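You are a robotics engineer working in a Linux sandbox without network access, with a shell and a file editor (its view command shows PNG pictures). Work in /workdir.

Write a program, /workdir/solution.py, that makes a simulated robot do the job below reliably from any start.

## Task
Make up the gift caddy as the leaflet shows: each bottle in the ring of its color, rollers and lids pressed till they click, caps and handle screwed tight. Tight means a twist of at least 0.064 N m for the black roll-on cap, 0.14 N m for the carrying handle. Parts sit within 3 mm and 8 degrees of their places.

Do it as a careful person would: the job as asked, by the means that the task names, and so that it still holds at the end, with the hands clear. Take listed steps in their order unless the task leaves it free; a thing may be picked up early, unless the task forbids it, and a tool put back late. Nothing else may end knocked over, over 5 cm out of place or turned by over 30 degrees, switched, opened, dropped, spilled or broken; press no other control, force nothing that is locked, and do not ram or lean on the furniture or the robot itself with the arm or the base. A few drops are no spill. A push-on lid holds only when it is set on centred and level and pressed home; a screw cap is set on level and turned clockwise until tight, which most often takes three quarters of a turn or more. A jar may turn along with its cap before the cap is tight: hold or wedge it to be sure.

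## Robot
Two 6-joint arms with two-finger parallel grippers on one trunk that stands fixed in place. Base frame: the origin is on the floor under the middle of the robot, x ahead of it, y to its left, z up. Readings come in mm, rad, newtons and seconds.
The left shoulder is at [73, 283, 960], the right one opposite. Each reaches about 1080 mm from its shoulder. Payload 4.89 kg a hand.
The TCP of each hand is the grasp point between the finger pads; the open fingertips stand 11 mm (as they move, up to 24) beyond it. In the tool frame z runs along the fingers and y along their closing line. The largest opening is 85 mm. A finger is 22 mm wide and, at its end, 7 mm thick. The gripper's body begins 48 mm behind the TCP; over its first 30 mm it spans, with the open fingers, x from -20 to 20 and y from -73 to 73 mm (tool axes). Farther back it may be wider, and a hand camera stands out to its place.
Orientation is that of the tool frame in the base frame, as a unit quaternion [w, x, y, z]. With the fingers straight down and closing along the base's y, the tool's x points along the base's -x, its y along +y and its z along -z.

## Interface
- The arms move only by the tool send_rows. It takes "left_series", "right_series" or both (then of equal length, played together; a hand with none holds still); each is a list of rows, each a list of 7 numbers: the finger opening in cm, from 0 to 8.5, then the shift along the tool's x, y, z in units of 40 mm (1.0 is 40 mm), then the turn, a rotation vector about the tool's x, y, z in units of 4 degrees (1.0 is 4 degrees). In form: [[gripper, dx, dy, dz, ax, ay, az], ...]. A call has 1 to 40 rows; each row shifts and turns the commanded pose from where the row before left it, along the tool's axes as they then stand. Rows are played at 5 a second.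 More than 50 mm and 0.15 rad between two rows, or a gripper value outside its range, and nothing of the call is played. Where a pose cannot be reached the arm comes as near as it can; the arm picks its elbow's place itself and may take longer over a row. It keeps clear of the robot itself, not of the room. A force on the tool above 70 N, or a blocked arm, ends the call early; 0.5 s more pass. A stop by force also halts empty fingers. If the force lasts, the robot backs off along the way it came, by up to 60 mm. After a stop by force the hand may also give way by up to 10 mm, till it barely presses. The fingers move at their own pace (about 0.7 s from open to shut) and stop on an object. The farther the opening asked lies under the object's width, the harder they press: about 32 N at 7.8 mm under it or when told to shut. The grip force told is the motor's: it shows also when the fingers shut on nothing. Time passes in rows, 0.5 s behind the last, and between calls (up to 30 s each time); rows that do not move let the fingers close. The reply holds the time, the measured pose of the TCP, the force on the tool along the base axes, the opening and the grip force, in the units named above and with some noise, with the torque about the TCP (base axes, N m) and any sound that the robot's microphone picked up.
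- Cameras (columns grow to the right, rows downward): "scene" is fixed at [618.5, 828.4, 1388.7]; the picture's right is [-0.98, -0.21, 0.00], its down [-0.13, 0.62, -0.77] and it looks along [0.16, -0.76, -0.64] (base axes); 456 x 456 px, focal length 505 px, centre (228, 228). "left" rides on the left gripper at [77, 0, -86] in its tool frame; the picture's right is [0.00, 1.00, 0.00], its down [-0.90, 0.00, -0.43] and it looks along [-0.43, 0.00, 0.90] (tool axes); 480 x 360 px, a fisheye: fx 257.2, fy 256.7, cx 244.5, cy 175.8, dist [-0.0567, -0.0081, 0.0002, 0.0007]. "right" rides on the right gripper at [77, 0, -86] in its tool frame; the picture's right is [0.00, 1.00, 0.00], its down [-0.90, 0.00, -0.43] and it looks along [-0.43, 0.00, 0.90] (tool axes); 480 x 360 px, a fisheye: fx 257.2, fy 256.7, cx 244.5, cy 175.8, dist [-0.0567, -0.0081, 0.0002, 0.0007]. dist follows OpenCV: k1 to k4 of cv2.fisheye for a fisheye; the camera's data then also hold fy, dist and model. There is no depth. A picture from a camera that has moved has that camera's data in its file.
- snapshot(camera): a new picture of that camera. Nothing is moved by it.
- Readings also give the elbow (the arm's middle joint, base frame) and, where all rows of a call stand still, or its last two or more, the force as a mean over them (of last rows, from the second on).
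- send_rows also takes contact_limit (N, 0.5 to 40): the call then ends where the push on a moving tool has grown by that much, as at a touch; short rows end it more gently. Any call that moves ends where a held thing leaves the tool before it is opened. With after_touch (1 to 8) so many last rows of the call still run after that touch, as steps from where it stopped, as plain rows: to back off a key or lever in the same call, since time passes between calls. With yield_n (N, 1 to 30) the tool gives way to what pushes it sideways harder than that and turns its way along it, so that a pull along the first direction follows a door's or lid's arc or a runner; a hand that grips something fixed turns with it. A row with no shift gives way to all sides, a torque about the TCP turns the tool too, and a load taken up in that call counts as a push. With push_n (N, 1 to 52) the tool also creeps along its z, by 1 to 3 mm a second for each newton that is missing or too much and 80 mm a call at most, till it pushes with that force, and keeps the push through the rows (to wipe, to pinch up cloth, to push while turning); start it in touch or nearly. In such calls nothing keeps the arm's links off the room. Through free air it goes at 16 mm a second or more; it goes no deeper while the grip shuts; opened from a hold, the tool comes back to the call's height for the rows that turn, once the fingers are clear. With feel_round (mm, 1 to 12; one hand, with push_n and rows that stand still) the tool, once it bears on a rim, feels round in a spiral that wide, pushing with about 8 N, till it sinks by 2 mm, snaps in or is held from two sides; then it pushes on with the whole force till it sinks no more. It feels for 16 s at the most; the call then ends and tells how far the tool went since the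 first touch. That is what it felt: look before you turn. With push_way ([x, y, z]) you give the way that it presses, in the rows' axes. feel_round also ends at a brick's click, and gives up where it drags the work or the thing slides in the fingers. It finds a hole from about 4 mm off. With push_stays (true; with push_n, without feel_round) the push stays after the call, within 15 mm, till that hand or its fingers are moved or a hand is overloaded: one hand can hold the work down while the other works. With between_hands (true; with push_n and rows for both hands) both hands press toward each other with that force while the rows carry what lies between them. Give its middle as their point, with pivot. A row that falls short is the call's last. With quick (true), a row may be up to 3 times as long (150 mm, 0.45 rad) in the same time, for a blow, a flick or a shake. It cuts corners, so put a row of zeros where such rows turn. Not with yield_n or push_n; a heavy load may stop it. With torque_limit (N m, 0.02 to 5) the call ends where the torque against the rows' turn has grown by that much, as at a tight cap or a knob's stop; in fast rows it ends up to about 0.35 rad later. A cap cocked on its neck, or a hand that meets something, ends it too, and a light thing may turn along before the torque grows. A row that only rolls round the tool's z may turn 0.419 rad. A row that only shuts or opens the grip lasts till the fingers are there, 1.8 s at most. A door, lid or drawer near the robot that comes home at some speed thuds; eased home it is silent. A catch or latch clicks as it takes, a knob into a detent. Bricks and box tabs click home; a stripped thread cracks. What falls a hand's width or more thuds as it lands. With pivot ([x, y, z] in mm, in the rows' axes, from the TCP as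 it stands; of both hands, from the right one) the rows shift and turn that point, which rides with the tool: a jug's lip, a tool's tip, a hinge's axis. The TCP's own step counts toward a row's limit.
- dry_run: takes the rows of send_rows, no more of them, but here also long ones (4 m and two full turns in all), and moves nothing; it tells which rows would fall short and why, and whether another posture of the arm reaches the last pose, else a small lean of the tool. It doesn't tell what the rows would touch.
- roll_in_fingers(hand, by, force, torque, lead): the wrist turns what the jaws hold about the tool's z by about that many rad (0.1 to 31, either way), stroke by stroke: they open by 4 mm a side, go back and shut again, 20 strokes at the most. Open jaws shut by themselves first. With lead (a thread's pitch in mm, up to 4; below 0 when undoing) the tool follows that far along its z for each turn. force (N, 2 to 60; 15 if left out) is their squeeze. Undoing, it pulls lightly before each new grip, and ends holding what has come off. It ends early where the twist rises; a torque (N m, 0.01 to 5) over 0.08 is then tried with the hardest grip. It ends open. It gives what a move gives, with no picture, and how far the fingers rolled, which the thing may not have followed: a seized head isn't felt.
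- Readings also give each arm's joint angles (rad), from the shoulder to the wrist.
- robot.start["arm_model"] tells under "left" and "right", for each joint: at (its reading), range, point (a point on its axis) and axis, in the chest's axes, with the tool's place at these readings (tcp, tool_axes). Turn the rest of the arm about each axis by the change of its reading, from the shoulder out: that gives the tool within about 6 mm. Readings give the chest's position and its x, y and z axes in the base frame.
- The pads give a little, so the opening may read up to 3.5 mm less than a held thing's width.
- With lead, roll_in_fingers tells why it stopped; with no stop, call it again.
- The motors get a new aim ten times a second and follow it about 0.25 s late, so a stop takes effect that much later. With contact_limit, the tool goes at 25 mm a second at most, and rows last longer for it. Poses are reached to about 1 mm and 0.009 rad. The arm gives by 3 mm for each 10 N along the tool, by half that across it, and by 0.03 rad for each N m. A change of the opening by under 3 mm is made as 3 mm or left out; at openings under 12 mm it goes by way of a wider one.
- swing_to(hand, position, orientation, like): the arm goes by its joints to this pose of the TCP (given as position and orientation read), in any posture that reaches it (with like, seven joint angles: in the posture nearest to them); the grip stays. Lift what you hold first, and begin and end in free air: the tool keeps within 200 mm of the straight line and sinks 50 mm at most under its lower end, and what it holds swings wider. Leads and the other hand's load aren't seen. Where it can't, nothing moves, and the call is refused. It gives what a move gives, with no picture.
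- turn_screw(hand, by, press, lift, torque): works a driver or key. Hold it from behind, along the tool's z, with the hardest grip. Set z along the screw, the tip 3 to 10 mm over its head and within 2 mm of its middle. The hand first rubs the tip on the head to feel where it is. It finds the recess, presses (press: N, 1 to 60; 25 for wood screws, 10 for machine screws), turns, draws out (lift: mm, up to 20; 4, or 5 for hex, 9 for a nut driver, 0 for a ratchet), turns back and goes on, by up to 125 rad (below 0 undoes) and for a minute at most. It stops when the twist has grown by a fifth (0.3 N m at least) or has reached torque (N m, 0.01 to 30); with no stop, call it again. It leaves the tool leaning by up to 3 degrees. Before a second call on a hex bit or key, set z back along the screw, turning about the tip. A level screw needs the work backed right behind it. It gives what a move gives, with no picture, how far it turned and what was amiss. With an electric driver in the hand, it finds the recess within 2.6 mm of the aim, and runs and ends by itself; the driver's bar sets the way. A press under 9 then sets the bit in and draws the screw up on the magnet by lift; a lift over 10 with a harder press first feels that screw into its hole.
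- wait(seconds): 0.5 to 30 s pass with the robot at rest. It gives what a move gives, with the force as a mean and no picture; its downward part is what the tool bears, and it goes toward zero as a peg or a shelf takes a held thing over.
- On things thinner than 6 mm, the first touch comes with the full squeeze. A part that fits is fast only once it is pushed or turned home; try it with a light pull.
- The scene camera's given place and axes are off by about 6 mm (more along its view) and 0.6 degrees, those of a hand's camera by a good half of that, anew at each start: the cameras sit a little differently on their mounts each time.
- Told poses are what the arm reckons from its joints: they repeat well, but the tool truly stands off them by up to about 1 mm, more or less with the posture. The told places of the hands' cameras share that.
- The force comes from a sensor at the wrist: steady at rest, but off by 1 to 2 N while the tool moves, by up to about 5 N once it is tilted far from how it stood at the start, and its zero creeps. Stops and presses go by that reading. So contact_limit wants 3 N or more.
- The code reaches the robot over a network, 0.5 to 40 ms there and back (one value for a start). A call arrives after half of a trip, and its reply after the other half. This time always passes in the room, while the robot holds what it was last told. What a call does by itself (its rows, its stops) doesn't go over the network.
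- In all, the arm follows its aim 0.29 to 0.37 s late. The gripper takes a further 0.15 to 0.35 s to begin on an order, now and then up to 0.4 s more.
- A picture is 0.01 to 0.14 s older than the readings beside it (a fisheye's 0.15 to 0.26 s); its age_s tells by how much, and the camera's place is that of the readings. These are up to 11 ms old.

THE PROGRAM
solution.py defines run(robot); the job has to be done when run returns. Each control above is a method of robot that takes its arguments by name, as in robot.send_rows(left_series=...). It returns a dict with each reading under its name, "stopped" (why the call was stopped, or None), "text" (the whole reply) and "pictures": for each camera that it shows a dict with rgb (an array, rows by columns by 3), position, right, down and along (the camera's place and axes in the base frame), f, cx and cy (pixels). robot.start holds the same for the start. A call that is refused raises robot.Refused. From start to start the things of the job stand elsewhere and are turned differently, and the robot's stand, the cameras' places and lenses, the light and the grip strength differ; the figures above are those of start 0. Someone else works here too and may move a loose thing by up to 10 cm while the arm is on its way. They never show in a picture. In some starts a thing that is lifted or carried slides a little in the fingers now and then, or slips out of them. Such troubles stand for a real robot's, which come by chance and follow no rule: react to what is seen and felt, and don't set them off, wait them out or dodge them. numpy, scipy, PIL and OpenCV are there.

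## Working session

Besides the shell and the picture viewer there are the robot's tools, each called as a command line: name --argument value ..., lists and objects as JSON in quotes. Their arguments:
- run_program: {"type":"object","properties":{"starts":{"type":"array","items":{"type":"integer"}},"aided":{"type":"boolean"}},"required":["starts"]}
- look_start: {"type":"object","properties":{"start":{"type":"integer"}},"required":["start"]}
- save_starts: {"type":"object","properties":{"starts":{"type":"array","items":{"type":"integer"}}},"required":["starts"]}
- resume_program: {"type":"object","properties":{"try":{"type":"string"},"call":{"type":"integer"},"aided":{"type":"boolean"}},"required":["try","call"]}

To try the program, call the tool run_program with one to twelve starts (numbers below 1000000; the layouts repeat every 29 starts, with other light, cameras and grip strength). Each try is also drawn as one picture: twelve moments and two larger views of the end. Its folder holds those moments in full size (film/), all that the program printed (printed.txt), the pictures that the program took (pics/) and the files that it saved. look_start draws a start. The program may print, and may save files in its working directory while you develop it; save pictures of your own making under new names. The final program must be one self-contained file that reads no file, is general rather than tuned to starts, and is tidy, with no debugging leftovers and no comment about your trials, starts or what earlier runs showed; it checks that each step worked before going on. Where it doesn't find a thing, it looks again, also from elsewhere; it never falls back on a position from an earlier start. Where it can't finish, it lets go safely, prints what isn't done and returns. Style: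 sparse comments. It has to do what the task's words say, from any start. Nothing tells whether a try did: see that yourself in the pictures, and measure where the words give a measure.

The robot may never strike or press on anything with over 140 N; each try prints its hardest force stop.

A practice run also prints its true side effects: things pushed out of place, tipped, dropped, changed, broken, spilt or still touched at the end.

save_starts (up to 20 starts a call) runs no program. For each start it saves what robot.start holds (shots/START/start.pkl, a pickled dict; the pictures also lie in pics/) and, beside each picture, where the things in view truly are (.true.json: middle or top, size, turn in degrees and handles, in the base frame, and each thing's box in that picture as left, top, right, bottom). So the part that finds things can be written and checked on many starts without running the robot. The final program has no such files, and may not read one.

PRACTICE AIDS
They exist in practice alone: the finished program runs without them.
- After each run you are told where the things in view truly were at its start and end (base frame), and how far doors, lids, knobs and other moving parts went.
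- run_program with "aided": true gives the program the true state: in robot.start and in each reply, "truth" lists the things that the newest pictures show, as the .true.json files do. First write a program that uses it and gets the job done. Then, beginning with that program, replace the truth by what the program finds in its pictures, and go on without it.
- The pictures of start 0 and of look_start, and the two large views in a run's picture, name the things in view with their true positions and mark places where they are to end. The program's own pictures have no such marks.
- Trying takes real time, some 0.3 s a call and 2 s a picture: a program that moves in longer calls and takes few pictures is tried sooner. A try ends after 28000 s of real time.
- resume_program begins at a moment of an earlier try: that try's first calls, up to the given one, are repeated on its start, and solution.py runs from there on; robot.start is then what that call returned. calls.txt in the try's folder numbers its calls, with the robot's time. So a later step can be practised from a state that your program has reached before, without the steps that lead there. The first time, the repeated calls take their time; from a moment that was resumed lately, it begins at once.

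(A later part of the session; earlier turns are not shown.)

```bash
cd /workdir; cat src/a_geom.py src/b_things.py src/e_robot.py
```

```text
"""Makes up the gift caddy: bottles, rollers, caps, pots, lids, dipper, handle.

Lengths are in mm, angles in rad. Every part is a solid of revolution, and its pose is
its foot (the middle of its lower end) and its axis.
"""
import base64
import io
import itertools
import lzma
from collections import Counter, namedtuple
from contextlib import suppress
from functools import lru_cache

import cv2
import numpy as np
from numpy.lib.stride_tricks import sliding_window_view
from scipy.linalg import block_diag
from scipy.spatial.distance import cdist
from scipy.spatial.transform import Rotation

UP = np.array([0.0, 0.0, 1.0])
HANDS = ("left", "right")
SIDE = {"left": 1, "right": -1}
OTHER = {"left": "right", "right": "left"}
rad = np.radians


class Trouble(Exception):
    """A step did not work; the job looks again and goes on."""


class CaddyMoved(Trouble):
    def __str__(self):
        return "the caddy is not where it was"


def norm(v):
    return np.linalg.norm(v, axis=-1)


def unit(v):
    v = np.asarray(v, float)
    return v / (norm(v)[..., None] + 1e-12)


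def dot(a, b):
    return (a * b).sum(-1)


def turn(vector):
    return Rotation.from_rotvec(vector).as_matrix()


def turn_of(matrix):
    return Rotation.from_matrix(matrix).as_rotvec()


def heading(yaw):
    return np.stack([np.cos(yaw), np.sin(yaw), np.zeros_like(yaw)], -1)


def across(axis):
    """Two unit vectors square to the axis; the first is level."""
    first = unit(np.cross(UP, axis)) if abs(axis[2]) < 0.999 else unit(np.cross(axis, [1.0, 0, 0]))
    return first, np.cross(axis, first)


def downward(yaw=0.0, pitch=0.0):
    """Fingers down, then pitched forward, then turned about the vertical."""
    return turn(UP * yaw) @ turn([0, -pitch, 0]) @ np.diag([-1.0, 1, -1])


# ---------------------------------------------------------------- the robot's body

UPPER_ARM, FOREARM, WRIST_LINK, WRIST_OFFSET, TOOL_LENGTH = 425.0, 392.0, 100.0, 134.0, 242.0
JOINT_LOW = np.array([-2.9, -1.6, 0.16, -1.05, 0.2, -2.98])
JOINT_HIGH = np.array([2.9, 1.88, 2.75, 4.65, 2.9, 2.98])
CAMERA_AT = np.array([77.0, 0.0, -86.0])
CAMERA_LEAN = rad(25.6)
PAD_LENGTH, PAD_HALF_WIDTH = 37.5, 11.0
BODY_BALLS = 9


def fingertip(opening):
    """How far the fingertips stand beyond the TCP."""
    return np.sqrt(57.5 ** 2 - (opening / 2 - 5.7) ** 2) - 32.8


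@lru_cache(256)
def hand_balls(opening):
    """Balls (x, y, z, radius) in the tool frame that cover the hand."""
    half, tip = opening / 2, fingertip(opening)
    finger = [(x, half + y, tip - t, 1.0) for x in (-10, 0, 10) for y in (1, 6) for t in (1, 7, 15, 25, 36)]
    finger += [(x * w, half + y, tip - t, r) for x in (-1, 1)
               for w, y, t, r in ((4, 9.5, 9, 4), (4, 11, 18, 6), (4, 14, 28, 8), (8, 11, 44, 9), (5, 22, 40, 7))]
    swing = 0.58 - np.arcsin((half - 5.7) / 57.5)
    knuckle = np.array([30.6 + 32.5 * np.cos(swing), -83.3 + 32.5 * np.sin(swing)])
    for f in (0, 0.33, 0.67, 1):
        y, z = knuckle * f + np.array([half + 25, tip - 50]) * (1 - f)
        finger += [(x, y, z, 9.5) for x in (-6, 6)]
    finger += [(x, half / 2 + 10, tip / 2 - 60, 9) for x in (-11, 11)]
    finger += [(0, 10, -62, 17), (0, 26, -80, 19), (0, 44, -82, 10)]
    finger += [(-47, 7, z, 15) for z in (-92, -108)]
    body = [(0, 0, z, 45) for z in (-122, -142, -165, -190, -215)] + [(0, 0, -242, 49), (0, 0, -260, 49)]
    body += [(55, 0, -113, 14), (80, 0, -99, 23)]
    finger = np.array(finger)
    return np.vstack([finger, finger * [1, -1, 1, 1], body])


def carry(balls, p, R):
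    """Balls given in the tool frame, at one or many poses."""
    centres = np.asarray(p)[..., None, :] + balls[:, :3] @ np.swapaxes(R, -1, -2)
    return np.concatenate([centres, np.broadcast_to(balls[:, 3:], centres.shape[:-1] + (1,))], -1)


def gap(balls, others):
    return (cdist(balls[:, :3], others[:, :3]) - balls[:, 3:] - others[:, 3]).min()


class Arm:
    def __init__(self, start, hand):
        self.side = SIDE[hand]
        self.base = np.add(start["arm_model"][hand]["point"][0], np.round(start["chest position"]))

    def joints(self, p, R):
        """Joint angles for tool poses, and how far inside the joints' ranges they lie."""
        s, z = self.side, R[..., 2]
        wrist = p - TOOL_LENGTH * z - self.base
        out = np.sqrt(np.maximum(norm(wrist[..., :2]) ** 2 - WRIST_OFFSET ** 2, 1))
        pan = np.arctan2(wrist[..., 1], wrist[..., 0]) + s * np.arctan2(WRIST_OFFSET, out)
        ahead, aside = heading(pan), heading(pan + np.pi / 2)
        link = unit(np.cross(z, aside))
        dip = np.arctan2(-link[..., 2], dot(link, ahead))
        a, b = out - WRIST_LINK * np.cos(dip), wrist[..., 2] + WRIST_LINK * np.sin(dip)
        bend = (a * a + b * b - UPPER_ARM ** 2 - FOREARM ** 2) / (2 * UPPER_ARM * FOREARM)
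        elbow = np.arccos(np.clip(bend, -1, 1))
        lift = np.arctan2(a, b) - np.arctan2(FOREARM * np.sin(elbow), UPPER_ARM + FOREARM * np.cos(elbow))
        q = np.stack([-s * pan, lift, elbow, (lift + elbow - dip + 1.3) % (2 * np.pi) - 1.3,
                      np.arccos(np.clip(-s * dot(z, aside), -1, 1)),
                      s * np.arctan2(dot(np.cross(link, R[..., 0]), z), -dot(link, R[..., 0]))], -1)
        camera = p + R @ hand_balls(0)[-1, :3]
        forearm = self.balls(q)[..., 3:-3, :]
        free = (norm(forearm[..., :3] - camera[..., None, :]) - forearm[..., 3]).min(-1) - hand_balls(0)[-1, 3]
        return q, np.minimum(np.minimum(q - JOINT_LOW, JOINT_HIGH - q).min(-1), free / 100)

    def _chain(self, q):
        ahead, aside = heading(-self.side * q[..., 0]), heading(np.pi / 2 - self.side * q[..., 0])

        def along(angle):
            return np.sin(angle)[..., None] * ahead + np.cos(angle)[..., None] * UP

        elbow = self.base + UPPER_ARM * along(q[..., 1])
        end = elbow + FOREARM * along(q[..., 1] + q[..., 2])
        return elbow, end, along(q[..., 1] + q[..., 2] - q[..., 3] + np.pi / 2), -self.side * aside

    def pose(self, q):
        _, end, link, inward = self._chain(q)
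        z = np.sin(q[..., 4:5]) * self.side * np.cross(link, inward) + np.cos(q[..., 4:5]) * inward
        x = self.side * np.sin(q[..., 5:]) * np.cross(z, link) - np.cos(q[..., 5:]) * link
        p = end + WRIST_OFFSET * inward + WRIST_LINK * link + TOOL_LENGTH * z
        return p, np.stack([x, np.cross(z, x), z], -1)

    def balls(self, q):
        elbow, end, link, inward = self._chain(q)
        balls = [(end + inward * WRIST_OFFSET + link * t, 49) for t in (-15, 15, 50)]
        balls += [(end + inward * t, 49) for t in (-20, 20, 60, 95)]
        balls += [(end + (elbow - end) * t + inward * 7, 51) for t in np.arange(0.1, 0.95, 0.1)]
        balls += [(elbow + inward * t, 67) for t in (0, 70, 140)]
        return np.stack([np.concatenate([c, np.full(c.shape[:-1] + (1,), r)], -1) for c, r in balls], -2)


# ---------------------------------------------------------------- the things

TABLE = 740.0
COLOURS = ("lavender", "green", "rose", "citrus")
PARTS = ("bottle", "roller", "cap", "pot", "lid", "dipper", "handle")
CHANNELS = PARTS + ("robot", "caddy", "stand", "board", "leaflet", "table", "face", "hollow") + COLOURS

# The convex sections of each part, as (height, radius) pairs.
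PROFILES = {
    "bottle": [[(0, 13), (57, 13), (62, 8)], [(62, 8), (74, 8)]],
    "roller": [[(0, 5.8), (8, 5.8)], [(8, 8), (17.5, 8), (21, 3.6), (22, 1.5)]],
    "cap": [[(0, 12.7), (31, 12.7)]],
    "pot": [[(0, 22), (35, 22)]],
    "lid": [[(0, 24.5), (12, 24.5)]],
    "dipper": [[(0, 4.6), (62, 4.6)], [(62, 6), (63.5, 11), (84.5, 11), (89, 3)]],
    "handle": [[(0, 3.9), (10, 3.9)], [(10, 8.5), (14, 8.5), (17, 6)], [(17, 6), (112, 6)],
               [(112, 7), (118, 15), (131, 15), (135, 10)]],
}
LENGTH = {kind: sections[-1][-1][0] for kind, sections in PROFILES.items()}
RADIUS = {kind: max(r for section in sections for _, r in section) for kind, sections in PROFILES.items()}

CADDY_SIZE, BOARD_SIZE = (115, 78, 24.8), (120, 114, 10)
RINGS = [(x, 46) for x in (-84, -28, 28, 84)]
WELLS = [(x, -46) for x in (-72, 0, 72)]
DIPPER_HOLE, INSERT = (92, -3), (0, 0)
HOLES = [(at, 13.55) for at in RINGS] + [(at, 22.5) for at in WELLS] + [(DIPPER_HOLE, 5), (INSERT, 4)]
# The stands on the two boards: place, radius and height.
STANDS = {
    "bottle board": [((x, y), r, h) for x, r, h in ((-75, 11, 12), (78, 17.5, 6)) for y in (-84, -28, 28, 84)],
    "pot board": [((85, 50), 12.5, 28), ((85, -50), 13, 20)],
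}
LEAFLET = [(0, 0), (141, 266), (190, 0)]
LEAFLET_HALF_WIDTH = 210

# What the net marks in one channel: a union of convex pieces. A flat one shows from the side it faces.
Patch = namedtuple("Patch", "channel pieces facing inner")


def patch(channel, pieces, facing=0):
    pieces = [np.array(piece, float) for piece in pieces]
    mixes = [np.random.default_rng(0).dirichlet(np.full(len(piece), 2.0 / len(piece)), 12) for piece in pieces]
    return Patch(channel, pieces, facing, np.vstack([mix @ piece for mix, piece in zip(mixes, pieces)]))


def lathe(section, at=(0, 0)):
    spokes = heading(np.arange(24) * np.pi / 12) * 1.005
    return np.vstack([spokes * radius + [*at, height] for height, radius in section])


def block(x, y, *heights):
    return list(itertools.product((-x, x), (-y, y), heights))


def disc(channel, height, radius, facing=1):
    return patch(channel, [lathe([(height, radius)])], facing)


SHAPES = {kind: [patch(kind, map(lathe, sections))] for kind, sections in PROFILES.items()}
SHAPES["bottle"] += [patch("colour", [lathe([(19.5, 13), (53, 13)])]), disc("face", 74, 8)]
SHAPES["roller"] += [patch("face", [lathe([(18.5, 5), (21, 3.6), (22, 1.5)])], 1), disc("hollow", 0, 5.8, -1)]
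SHAPES["cap"] += [disc("face", 31, 12.7), disc("hollow", 0, 10, -1)]
SHAPES["pot"] += [disc("hollow", 35, 20)]
SHAPES["lid"] += [disc("face", 12, 24.5), disc("hollow", 0, 22.5, -1)]
SHAPES["caddy"] = [
    patch("caddy", [block(*CADDY_SIZE, 0)]), patch("face", [block(*CADDY_SIZE)], 1),
    patch("colour", [lathe([(CADDY_SIZE[2], 19.5)], at) for at in RINGS], 1),
    patch("hollow", [lathe([(CADDY_SIZE[2], radius)], at) for at, radius in HOLES], 1)]
SHAPES.update({name: [
    patch("board", [block(*BOARD_SIZE, 0)]),
    patch("stand", [lathe([(BOARD_SIZE[2], r), (BOARD_SIZE[2] + h, r)], at) for at, r, h in stands])]
    for name, stands in STANDS.items()})
SHAPES["leaflet"] = [patch("leaflet", [[(x, y * LEAFLET_HALF_WIDTH, z) for x, z in LEAFLET for y in (-1, 1)]])]
PAD_OUTLINE = [(PAD_HALF_WIDTH, -PAD_LENGTH), (PAD_HALF_WIDTH, -5), (9.5, -1.9), (6, -0.5)]
SHAPES["pad"] = [patch("face", [[(side * x, y, z) for side in (-1, 1) for x, z in PAD_OUTLINE for y in (-0.6, 0.6)]])]


def upright(axis):
    return np.column_stack([*across(axis), axis])


class Thing:
    def __init__(self, kind, p, R, colour=None, hidden_below=0.0):
        self.kind, self.p, self.R = kind, np.array(p, float), R
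        self.colour, self.hidden_below = colour, hidden_below

    def moved(self, p, R):
        return Thing(self.kind, p, R, self.colour)

    def at(self, local):
        return self.p + np.asarray(local, float) @ self.R.T

    def local(self, points):
        return (points - self.p) @ self.R

    @property
    def axis(self):
        return self.R[:, 2]

    @property
    def middle(self):
        return self.p + self.axis * LENGTH.get(self.kind, 0) / 2


def pads(p, R, opening):
    """The rubber faces of the two fingers."""
    return [Thing("pad", p + R @ [0, side * (opening / 2 + 0.8), fingertip(opening)], R) for side in (-1, 1)]
# ---------------------------------------------------------------- the hands

ROW_SHIFT, ROW_TURN, SQUEEZE = 45.0, 0.14, 8.0


class Link:
    """The robot, with its latest readings and a count of the clicks that it has heard."""

    def __init__(self, robot):
        self.robot, self.readings, self.clicks = robot, dict(robot.start), 0

    def call(self, control, **arguments):
        try:
            reply = getattr(self.robot, control)(**arguments)
        except self.robot.Refused as refusal:
            raise Trouble(f"a call was refused: {refusal}") from None
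        self.readings.update(reply)
        self.clicks += any(sound in str(reply.get("heard")) for sound in ("snap", "click"))
        return reply


class Hand:
    """An arm with its gripper and camera. p and R are the pose last asked for; the load is in the tool's frame."""

    def __init__(self, link, name):
        self.link, self.name = link, name
        self.arm = Arm(link.robot.start, name)
        self.mount = Thing("mount", np.zeros(3), np.eye(3))
        self.opening, self.load, self.misses, self.busy = min(self.width, 85.0), None, 0, False
        self.sync()
        self.first_pads = pads(self.p, self.R, self.width)

    def reading(self, name):
        return np.array(self.link.readings[f"{self.name}_{name}"], float)

    @property
    def width(self):
        return float(np.clip(self.reading("gripper_width"), 0, 86))

    def measured(self):
        return self.reading("position"), Rotation.from_quat(self.reading("orientation")[[1, 2, 3, 0]]).as_matrix()

    def sync(self):
        self.p, self.R = self.measured()

    def holds(self):
        return self.reading("grasp_force") > 8 and self.width > self.opening + 3

    def carried(self):
        p, R = self.measured()
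        return self.load.moved(p + R @ self.load.p, R @ self.load.R)

    def take(self, part):
        p, R = self.measured()
        self.load = part.moved((part.p - p) @ R, R.T @ part.R)

    def shape(self, opening=None):
        """Balls in the tool frame that cover the hand and its load, now and at another opening."""
        openings = {round(min(width, 85)) for width in (self.width, self.width if opening is None else opening)}
        return np.vstack([*map(hand_balls, openings), *([skin(self.load)] if self.load else [])])

    def body(self, *poses, opening=None):
        """Balls that cover the arm, as it stands or at the given poses."""
        return np.vstack([balls for p, R in poses or [(self.p, self.R)]
                          for balls in (carry(self.shape(opening), p, R), self.arm.balls(self.arm.joints(p, R)[0]))])

    def play(self, poses, rest=0, **limits):
        """Goes through the poses, one a row, and rests for some rows. Tells whether a limit ended it."""
        poses = poses + [poses[-1]] * rest
        for first in range(0, len(poses), 40):
            rows = []
            for p, R in poses[first:first + 40]:
                shift, twist = (p - self.p) @ self.R / 40, np.degrees(turn_of(self.R.T @ R)) / 4
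                rows.append([round(float(value), 6) for value in (self.opening / 10, *shift, *twist)])
                self.p, self.R = p, R
            try:
                stopped = self.link.call("send_rows", **{self.name + "_series": rows}, **limits)["stopped"]
            except Trouble:
                self.sync()
                raise
            if stopped:
                self.sync()
            if self.load and not self.holds():
                raise Trouble(f"the {self.load.kind} slipped out of the fingers")
            if stopped and not limits:
                raise Trouble(stopped)
            if stopped:
                return True
        return False

    def move(self, p, R=None, step=ROW_SHIFT / 2, rest=0, **limits):
        twist = turn_of(self.R.T @ (self.R if R is None else R))
        count = int(max(norm(p - self.p) / step, norm(twist) / ROW_TURN)) + 1
        return self.play([(self.p + (p - self.p) * f, self.R @ turn(twist * f))
                          for f in np.arange(1, count + 1) / count], rest, **limits)

    def settle(self, p, R=None):
        """Goes to a pose in free air and takes out what is left of the miss."""
        R = self.R if R is None else R
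        for _ in range(2):
            self.move(p, R, rest=2)
            self.sync()
            if norm(self.p - p) < 0.25 and norm(turn_of(self.R.T @ R)) < 0.004:
                break

    def follow(self, legs):
        poses = [(self.p, self.R)]
        for leg in legs:
            p, R = self.arm.pose(leg)
            effort = np.maximum(norm(np.diff(p, axis=0)) / ROW_SHIFT,
                                norm(turn_of(np.swapaxes(R[:-1], 1, 2) @ R[1:])) / ROW_TURN)
            run = np.r_[0, np.cumsum(effort + 1e-9)]
            # The last row of each leg is a short one, so that the arm does not cut the corner.
            ease = min(0.3, run[-1] / 2)
            marks = np.r_[np.linspace(0, run[-1] - ease, 2 + int(run[-1] - ease))[1:], run[-1]]
            share = np.interp(marks, run, np.linspace(0, 1, len(run)))
            poses += zip(*self.arm.pose(leg[0] + (leg[-1] - leg[0]) * share[:, None]))
        self.play(poses[1:] or poses, rest=2)
        self.sync()

    def grip(self, opening):
        self.opening = float(np.clip(opening, 0, 85))
        self.play([(self.p, self.R)], rest=2)

    def push(self):
        """The upward force on the tool. It is exact after rows of rest."""
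        return self.reading("mean force")[2]

    def wrench(self):
        return np.array([self.reading("force"), self.reading("torque")])

    def twist(self, point, zero):
        """The torque about the vertical through a point, beyond an earlier wrench."""
        force, torque = self.wrench() - zero
        return (torque + np.cross(self.measured()[0] - point, force) / 1000)[2]

    def look(self):
        return View(self.link.call("snapshot", camera=self.name)["pictures"][self.name], self.mount)
```

```bash
cd /workdir; cat src/d_plan.py
```

```text
# ---------------------------------------------------------------- planning

SOLID = np.dtype([("p", "f4", 3), ("R", "f4", (3, 3)), ("half", "f4", 3), ("round", "?"), ("extent", "f4", 3)])
Grasp = namedtuple("Grasp", "p R width cost")
Stance = namedtuple("Stance", "cost p R opening")
Plan = namedtuple("Plan", "cost grasp stances")
Strokes = namedtuple("Strokes", "cost grasp first last")

# Where the pads may close on a part: from height, to height, width.
GRIPS = {
    "bottle": [(0, 57, 26)], "roller": [(8, 17.5, 16)], "cap": [(0, 31, 25.6)], "pot": [(0, 35, 44)],
    "lid": [(0, 12, 49.5)], "dipper": [(63.5, 84.5, 22), (0, 62, 9.2)], "handle": [(17, 112, 12), (118, 131, 31)],
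}
STANDOFF, HOVER, TRAVEL_ROOM, STROKE_PLAY = 55.0, 40.0, 20.0, 10.0
CRUISE = TABLE + 105
SPINS = turn(UP * (np.arange(24) * np.pi / 12)[:, None])


def solid(p, R, half, is_round=False):
    return np.array([(p, R, half, is_round, abs(R) @ half)], SOLID)


def box(low, high):
    return solid(np.add(low, high) / 2, np.eye(3), np.subtract(high, low) / 2)


def solids_of(thing):
    def post(at, low, high, radius):
        return solid(thing.at([*at, (low + high) / 2]), thing.R, [radius, radius, (high - low) / 2], True)

    if thing.kind in PARTS:
        return np.hstack([post((0, 0), cut[0][0], cut[-1][0], max(r for _, r in cut)) for cut in PROFILES[thing.kind]])
    if thing.kind == "leaflet":
        x, z = LEAFLET[1]
        R = thing.R @ turn([0, np.arctan2(x, z), 0])
        return solid(thing.at([x / 2, 0, z / 2]) + R[:, 0] * 34, R, [40, LEAFLET_HALF_WIDTH + 12, np.hypot(x, z) / 2 + 12])
    size = CADDY_SIZE if thing.kind == "caddy" else BOARD_SIZE
    return np.hstack([solid(thing.p, thing.R, size)] + [
        post(at, size[2], size[2] + height, radius) for at, radius, height in STANDS.get(thing.kind, ())])


def room(balls, solids, others=None, most=TRAVEL_ROOM + 5):
    """The least distance from each set of balls to the solids and to other balls."""
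    flat = np.ascontiguousarray(balls.reshape(-1, 4).T, np.float32)
    centres, radii = flat[:3], flat[3]
    low, high = (centres - radii).min(1) - most, (centres + radii).max(1) + most
    least = radii + most
    for p, R, half, is_round, _ in solids[((solids["p"] + solids["extent"] > low)
                                           & (solids["p"] - solids["extent"] < high)).all(1)]:
        off = abs(R.T @ centres - (p @ R)[:, None])
        if is_round:
            off[1] = np.sqrt(off[0] ** 2 + off[1] ** 2)
            off, half = off[1:], half[1:]
        off = np.maximum(off - half[:, None], 0)
        least = np.minimum(least, np.sqrt((off * off).sum(0)))
    if others is not None:
        near = others[((others[:, :3] + others[:, 3:] > low) & (others[:, :3] - others[:, 3:] < high)).all(1)]
        if len(near):
            least = np.minimum(least, (cdist(centres.T, near[:, :3]) - near[:, 3]).min(1))
    return (least - radii).reshape(balls.shape[:-1]).min(-1)


def skin(part):
    """Small balls that cover a part."""
    rings = [(h, np.interp(h, *zip(*cut))) for cut in PROFILES[part.kind]
             for h in np.linspace(cut[0][0], cut[-1][0], 2 + int(cut[-1][0] - cut[0][0]) // 12)]
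    points = part.at(lathe(rings)[::2])
    return np.column_stack([points, np.ones(len(points))])


def sweep_room(arm, p, R, sweep, solids, others=None):
    """The room along short straight moves, each (opening, back along the tool, up), and the joints' margin."""
    at = np.array([p - R[..., 2] * back + UP * up for _, back, up in sweep])
    q, margin = arm.joints(at, np.broadcast_to(R, at.shape + (3,)))
    hand = np.array([carry(hand_balls(round(opening)), here, R) for (opening, _, _), here in zip(sweep, at)])
    groups = hand[..., :-BODY_BALLS, :], hand[..., -BODY_BALLS:, :], arm.balls(q)
    return np.min([room(balls, solids, others, 8) for balls in groups], (0, 1)), margin.min(0)


def strain(clear, margin):
    """A cost that grows as the room or the joints' margin shrinks."""
    cost = 2 / np.clip(clear + 0.5, 0.1, 8) + 0.05 / np.clip(margin + 0.02, 0.01, 0.3)
    return np.where((clear > 0.4) & (margin > 0.01), cost, np.inf)


@lru_cache
def grasps(kind):
    """Tool poses in the part's frame. Each stands for all its turns about the part's axis."""
    found, own = {}, solids_of(Thing(kind, np.zeros(3), np.eye(3)))
    for low, high, width in GRIPS[kind]:
        tip, line = fingertip(width), np.arange(low, high, 0.25)[:, None] * UP
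        for lean in rad(np.arange(-180, 180, 15)):
            R = downward(0, lean)
            shallow = (width / 2 - 1.8 - PAD_HALF_WIDTH * abs(np.cos(lean))) / max(abs(np.sin(lean)), 0.1)
            heights = np.arange(low - 3, high + 5, max(2, (high - low) / 8))
            for depth, height in itertools.product({np.clip(shallow, -6, 12), 6, 12}, heights):
                p = UP * height - R[:, 2] * (tip - depth)
                x, _, z = ((line - p) @ R).T
                contact = np.sum((abs(x) < PAD_HALF_WIDTH) & (z < tip) & (z > tip - PAD_LENGTH)) / 4
                if contact > 6.5 and room(carry(hand_balls(round(width) + 3), p, R), own) > 0.8:
                    cost = 10 / min(contact, 22) + abs(height - LENGTH[kind] / 2) / 200
                    found[lean, *np.round(p)] = Grasp(p, R, width, cost)
    return [*found.values(), *pinches(kind)]


def pinches(kind):
    """Grasps from end to end or on the slant, to get a short part out of a corner."""
    corners = np.array([(0, side * r, h) for cut in PROFILES[kind] for h, r in cut for side in (-1, 1)])
    for slant in rad([30, 45, 60, 90] if kind == "roller" else [90] * (LENGTH[kind] < 40)):
        tilted = turn([slant, 0, 0])
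        reach = corners @ tilted[:, 1]
        ends, width = corners[[reach.argmin(), reach.argmax()]], round(np.ptp(reach))
        middle = ends.mean(0) if slant < 1.5 else UP * LENGTH[kind] / 2
        for lean, aside in itertools.product(np.arange(12 if slant < 1.5 else 1) * np.pi / 6, (-6, -3, 0, 3, 6)):
            R = tilted @ turn([0, lean, 0])
            depth = min(RADIUS[kind] - 2.5, 12)
            yield Grasp(middle + R @ [aside, 0, depth - fingertip(width)], R, width, 3.5 - slant + abs(aside) / 6)


def grasp_of(load, width):
    """The grasp by which a hand holds its load, which is given in the tool's frame."""
    return Grasp(-load.p @ load.R, load.R.T, width, 0.0)


class Station:
    """The ways in which an arm can take a part from one pose, or leave it there."""

    def __init__(self, arm, part, solids, choice=None, others=None, rise=HOVER):
        self.arm, self.solids, self.others, self.rise, self.known = arm, solids, others, rise, {}
        self.grasps = choice or grasps(part.kind)
        spins = part.R @ SPINS
        self.p = part.p + np.einsum("sij,gj->gsi", spins, [grasp.p for grasp in self.grasps])
        self.R = spins @ np.array([grasp.R for grasp in self.grasps])[:, None]
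        self.ease, self.least = np.full((2, *self.p.shape[:2]), np.inf)
        widths = np.array([[grasp.width] for grasp in self.grasps])
        for width in np.unique(widths):
            able = (widths == width) & (self.R[..., 2, 2] < -0.15)
            p, R, balls = self.p[able], self.R[able], hand_balls(round(width))
            if able.any():
                q, margin = arm.joints(p, R)
                tips = balls[(balls[:, 2] > fingertip(width) - 8) & (balls[:, 0] != 0)]
                clear = np.minimum(room(carry(tips, p, R), solids, most=8), room(carry(balls[-3:], p, R), solids, most=8))
                self.ease[able] = 2 * (1 + R[:, 2, 2]) + 0.05 * abs(q[:, 5])
                self.least[able] = self.ease[able] + strain(clear, margin)

    def stance(self, index):
        """The best way to stand with one grasp, if there is any."""
        if index not in self.known:
            width, best, order = self.grasps[index].width, None, np.argsort(self.least[index])
            for spins in np.split(order, 6):
                spins = spins[self.least[index, spins] < (best.cost - 0.1 if best else np.inf)]
                if not len(spins):
                    break
                p, R = self.p[index, spins], self.R[index, spins]
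                shut = self.check(p, R, [(width, 0, self.rise * f) for f in (0, 0.35, 1)])
                for play in (18, 10, 5) if np.isfinite(strain(*shut)).any() else ():
                    clear, margin = np.minimum(shut, self.check(p, R, [
                        (width + play, back, 0) for back in (0, 12, 28, STANDOFF)]))
                    costs = self.ease[index, spins] + strain(np.minimum(clear, play / 2), margin)
                    i = costs.argmin()
                    if costs[i] < (best.cost if best else np.inf):
                        best = Stance(costs[i], p[i], R[i], width + play)
            self.known[index] = best
        return self.known[index]

    def check(self, p, R, sweep):
        return sweep_room(self.arm, p, R, sweep, self.solids, self.others)


def best_plan(*stations, limit=12.0):
    """The grasp that serves all the stations best, with its stance at each."""
    bounds = sum(station.least.min(1) for station in stations) + [grasp.cost for grasp in stations[0].grasps]
    best = None
    for count, index in enumerate(np.argsort(bounds)):
        if bounds[index] + 0.01 * count >= limit:
            break
        if all(station.stance(index) for station in stations):
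            grasp, stances = stations[0].grasps[index], [station.stance(index) for station in stations]
            cost = grasp.cost + sum(stance.cost for stance in stances)
            if cost < limit:
                best, limit = Plan(cost, grasp, stances), cost
    return best


def resting_poses(part, spot):
    """The ways in which a part can be left on a spot of the table."""
    kind = part.kind
    standing = [part.moved(spot, np.eye(3))] * (kind in ("bottle", "cap", "pot", "lid"))
    return standing + [part.moved(spot + UP * RADIUS[kind] - axis * LENGTH[kind] / 2, upright(axis))
                       for axis in heading(np.arange(8) * np.pi / 4)]


def holds(arm, bottle, solids):
    """The stances in which a hand can hold a seated bottle from the side, the best first."""
    width, found = GRIPS["bottle"][0][2], []
    for lean, height in itertools.product(rad([50, 56, 62, 68, -62, -70, -78, -86]), (36, 46)):
        R = SPINS @ downward(0, lean)
        p = bottle.at(UP * height) - R[..., 2] * (fingertip(width) - 10)
        sweep = [(width, 0, 0)] + [(width + STROKE_PLAY, back, 0) for back in (0, 12, 28, STANDOFF)]
        costs = strain(*sweep_room(arm, p, R, sweep, solids)) + R[:, 2, 2] ** 2
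        found += [Stance(*stance, width + STROKE_PLAY) for stance in zip(costs, p, R) if np.isfinite(stance[0])]
    return sorted(found, key=lambda stance: stance.cost)


def presses(kind):
    """Poses of the shut fingertips on the middle of a part's top."""
    found = []
    for lean in rad([0, 10, -10, 20, -20, 30, -30]):
        R = downward(0, lean)
        edge = -np.sign(R[2, 0]) * (kind == "lid" and lean != 0) * PAD_HALF_WIDTH
        found.append(Grasp(UP * LENGTH[kind] - R @ [edge, 0, fingertip(0)], R, 0, 3 * abs(lean)))
    return found


def spun(grasp, foot, angle):
    """The tool's pose for a grasp on an upright part, turned about its axis."""
    spin = turn(UP * angle)
    return foot + spin @ grasp.p, spin @ grasp.R


def strokes(arm, part, solids, hindrances):
    """For each set of balls to keep clear of, the best strokes, clockwise from the first angle to the last."""
    angles = -np.arange(48) * np.pi / 24
    spins, ways = part.R @ turn(UP * angles[:, None]), []
    low, high, width = GRIPS[part.kind][-1]
    sweep = [(width, 0, -5), (width + STROKE_PLAY, 0, 0), (width + STROKE_PLAY, 0, HOVER)]
    for lean in rad([0, 8, -8, 15, -15, 23, -23, 30, -30]):
        R = downward(0, lean)
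        depth = min(high - low + 3, 20)
        grasp = Grasp(UP * (high - depth) - R[:, 2] * (fingertip(width) - 3 * abs(lean)), R, width, 4 * abs(lean))
        p, R = part.p + spins @ grasp.p, spins @ grasp.R
        ways.append((grasp, p, R, *sweep_room(arm, p, R, sweep, solids)))
    for others in hindrances:
        best = Strokes(np.inf, None, 0, 0)
        for grasp, p, R, clear, margin in ways:
            able, clear = np.isfinite(strain(clear - 2, margin - 0.02)), clear.copy()
            if able.any() and grasp.cost < best.cost:
                clear[able] = np.minimum(clear[able], sweep_room(arm, p[able], R[able], sweep[:2], solids[:0], others)[0] - 1)
                costs = np.tile(strain(clear - 2, margin - 0.02), 2)
                for count in (3, 4, 6, 9, 12, 16, 22, 30, 40):
                    worst = grasp.cost + 16 / count + sliding_window_view(costs, count + 1).max(1)[:48]
                    if worst.min() < best.cost:
                        first = angles[worst.argmin()]
                        best = Strokes(worst.min(), grasp, first, first + count * angles[1])
        yield best


def lookouts(arm, target, distances):
    """Tool poses whose camera sees the target clear of the fingers, with their eyes and joints."""
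    yaw, pitch, distance = np.array(list(itertools.product(
        np.arange(16) * np.pi / 8, rad(np.arange(-60, 76, 15)), distances))).T
    R = turn(UP * yaw[:, None]) @ turn([0, -1, 0] * pitch[:, None]) @ downward()
    lean = CAMERA_LEAN - rad(6)
    eye = target - R @ [-np.sin(lean), 0, np.cos(lean)] * distance[:, None]
    p = eye - R @ CAMERA_AT
    q, margin = arm.joints(p, R)
    able = margin > 0.06
    return p[able], R[able], eye[able], q[able]


def legs(arm, stops):
    return [np.linspace(a, b, 2 + int(max(abs(b - a).max() / 0.04, norm(arm.pose(a)[0] - arm.pose(b)[0]) / 12)))
            for a, b in zip(stops, stops[1:]) if abs(b - a).max() > 1e-4]


def route(arm, start, goal, balls, solids, others):
    """Legs of joint angles from one pose to another. The balls are given in the tool frame."""
    def measure(q):
        p, R = arm.pose(q)
        hand, (solved, margin) = carry(balls, p, R), arm.joints(p, R)
        clear = np.minimum(room(hand, solids, others), room(arm.balls(q), solids, others))
        return p, (hand[..., 2] - hand[..., 3]).min(1), clear, margin - abs(solved - q).max(1)

    def free(stops, rising=0.0):
        """Whether a way keeps its distance. Near its ends it may be as low and as close as they are."""
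        p, lowest, clear, margin = measure(np.vstack([stops[0], *legs(arm, stops)]))
        away = p[:, None] - ends
        floor = (end_lowest + 3 * rising * (norm(away[..., :2]) - 15) - 3).min(1)
        need = (end_clear + rising * norm(away) - 1).min(1)
        return (margin.min() > min(0, *end_margin) - 1e-4 and (lowest >= np.minimum(floor, CRUISE)).all()
                and (clear >= np.minimum(need, TRAVEL_ROOM)).all())

    def raised(p, R, level):
        places = np.r_[p[:2], level] + unit((arm.base - p) * [1, 1, 0]) * np.arange(0, 120, 10)[:, None]
        q, margin = arm.joints(places, np.tile(R, (len(places), 1, 1)))
        return q[(margin > 0.02).argmax()]

    first, last = arm.joints(*start)[0], arm.joints(*goal)[0]
    ends, end_lowest, end_clear, end_margin = measure(np.array([first, last]))
    tries = [()]
    for level in ends[:, 2].max() + np.array([0, 30, 60, 100, 150, 210]):
        a, b = raised(*start, level), raised(*goal, level)
        tries += [(a,), (b,), (a, b)]
    for rising, vias in itertools.product((0.25, 0), tries):
        if free([first, *vias, last], rising):
            return legs(arm, [first, *vias, last])
    stops = detour(first, last, free)
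    return stops and legs(arm, stops)


def detour(first, last, free):
    """Grows a tree of free steps from either end till the two meet."""
    trees, random = ([[first]], [[last]]), np.random.default_rng()
    for i in range(500):
        aim = first + (last - first) * random.random(6) + random.normal([0, -0.3, 0.3, 0, 0, 0], 0.6)
        path = min(trees[i % 2], key=lambda path: norm(path[-1] - aim))
        path = path + [path[-1] + unit(aim - path[-1]) * random.uniform(0.1, 0.6)]
        if free(path[-2:]):
            trees[i % 2].append(path)
            back = min(trees[1 - i % 2], key=lambda back: norm(back[-1] - path[-1]))
            if free([path[-1], back[-1]]):
                stops = back + path[::-1] if i % 2 else path + back[::-1]
                for k in range(len(stops) - 2, 0, -1):
                    if free([stops[k - 1], stops[k + 1]]):
                        del stops[k]
                return stops
    return None
```

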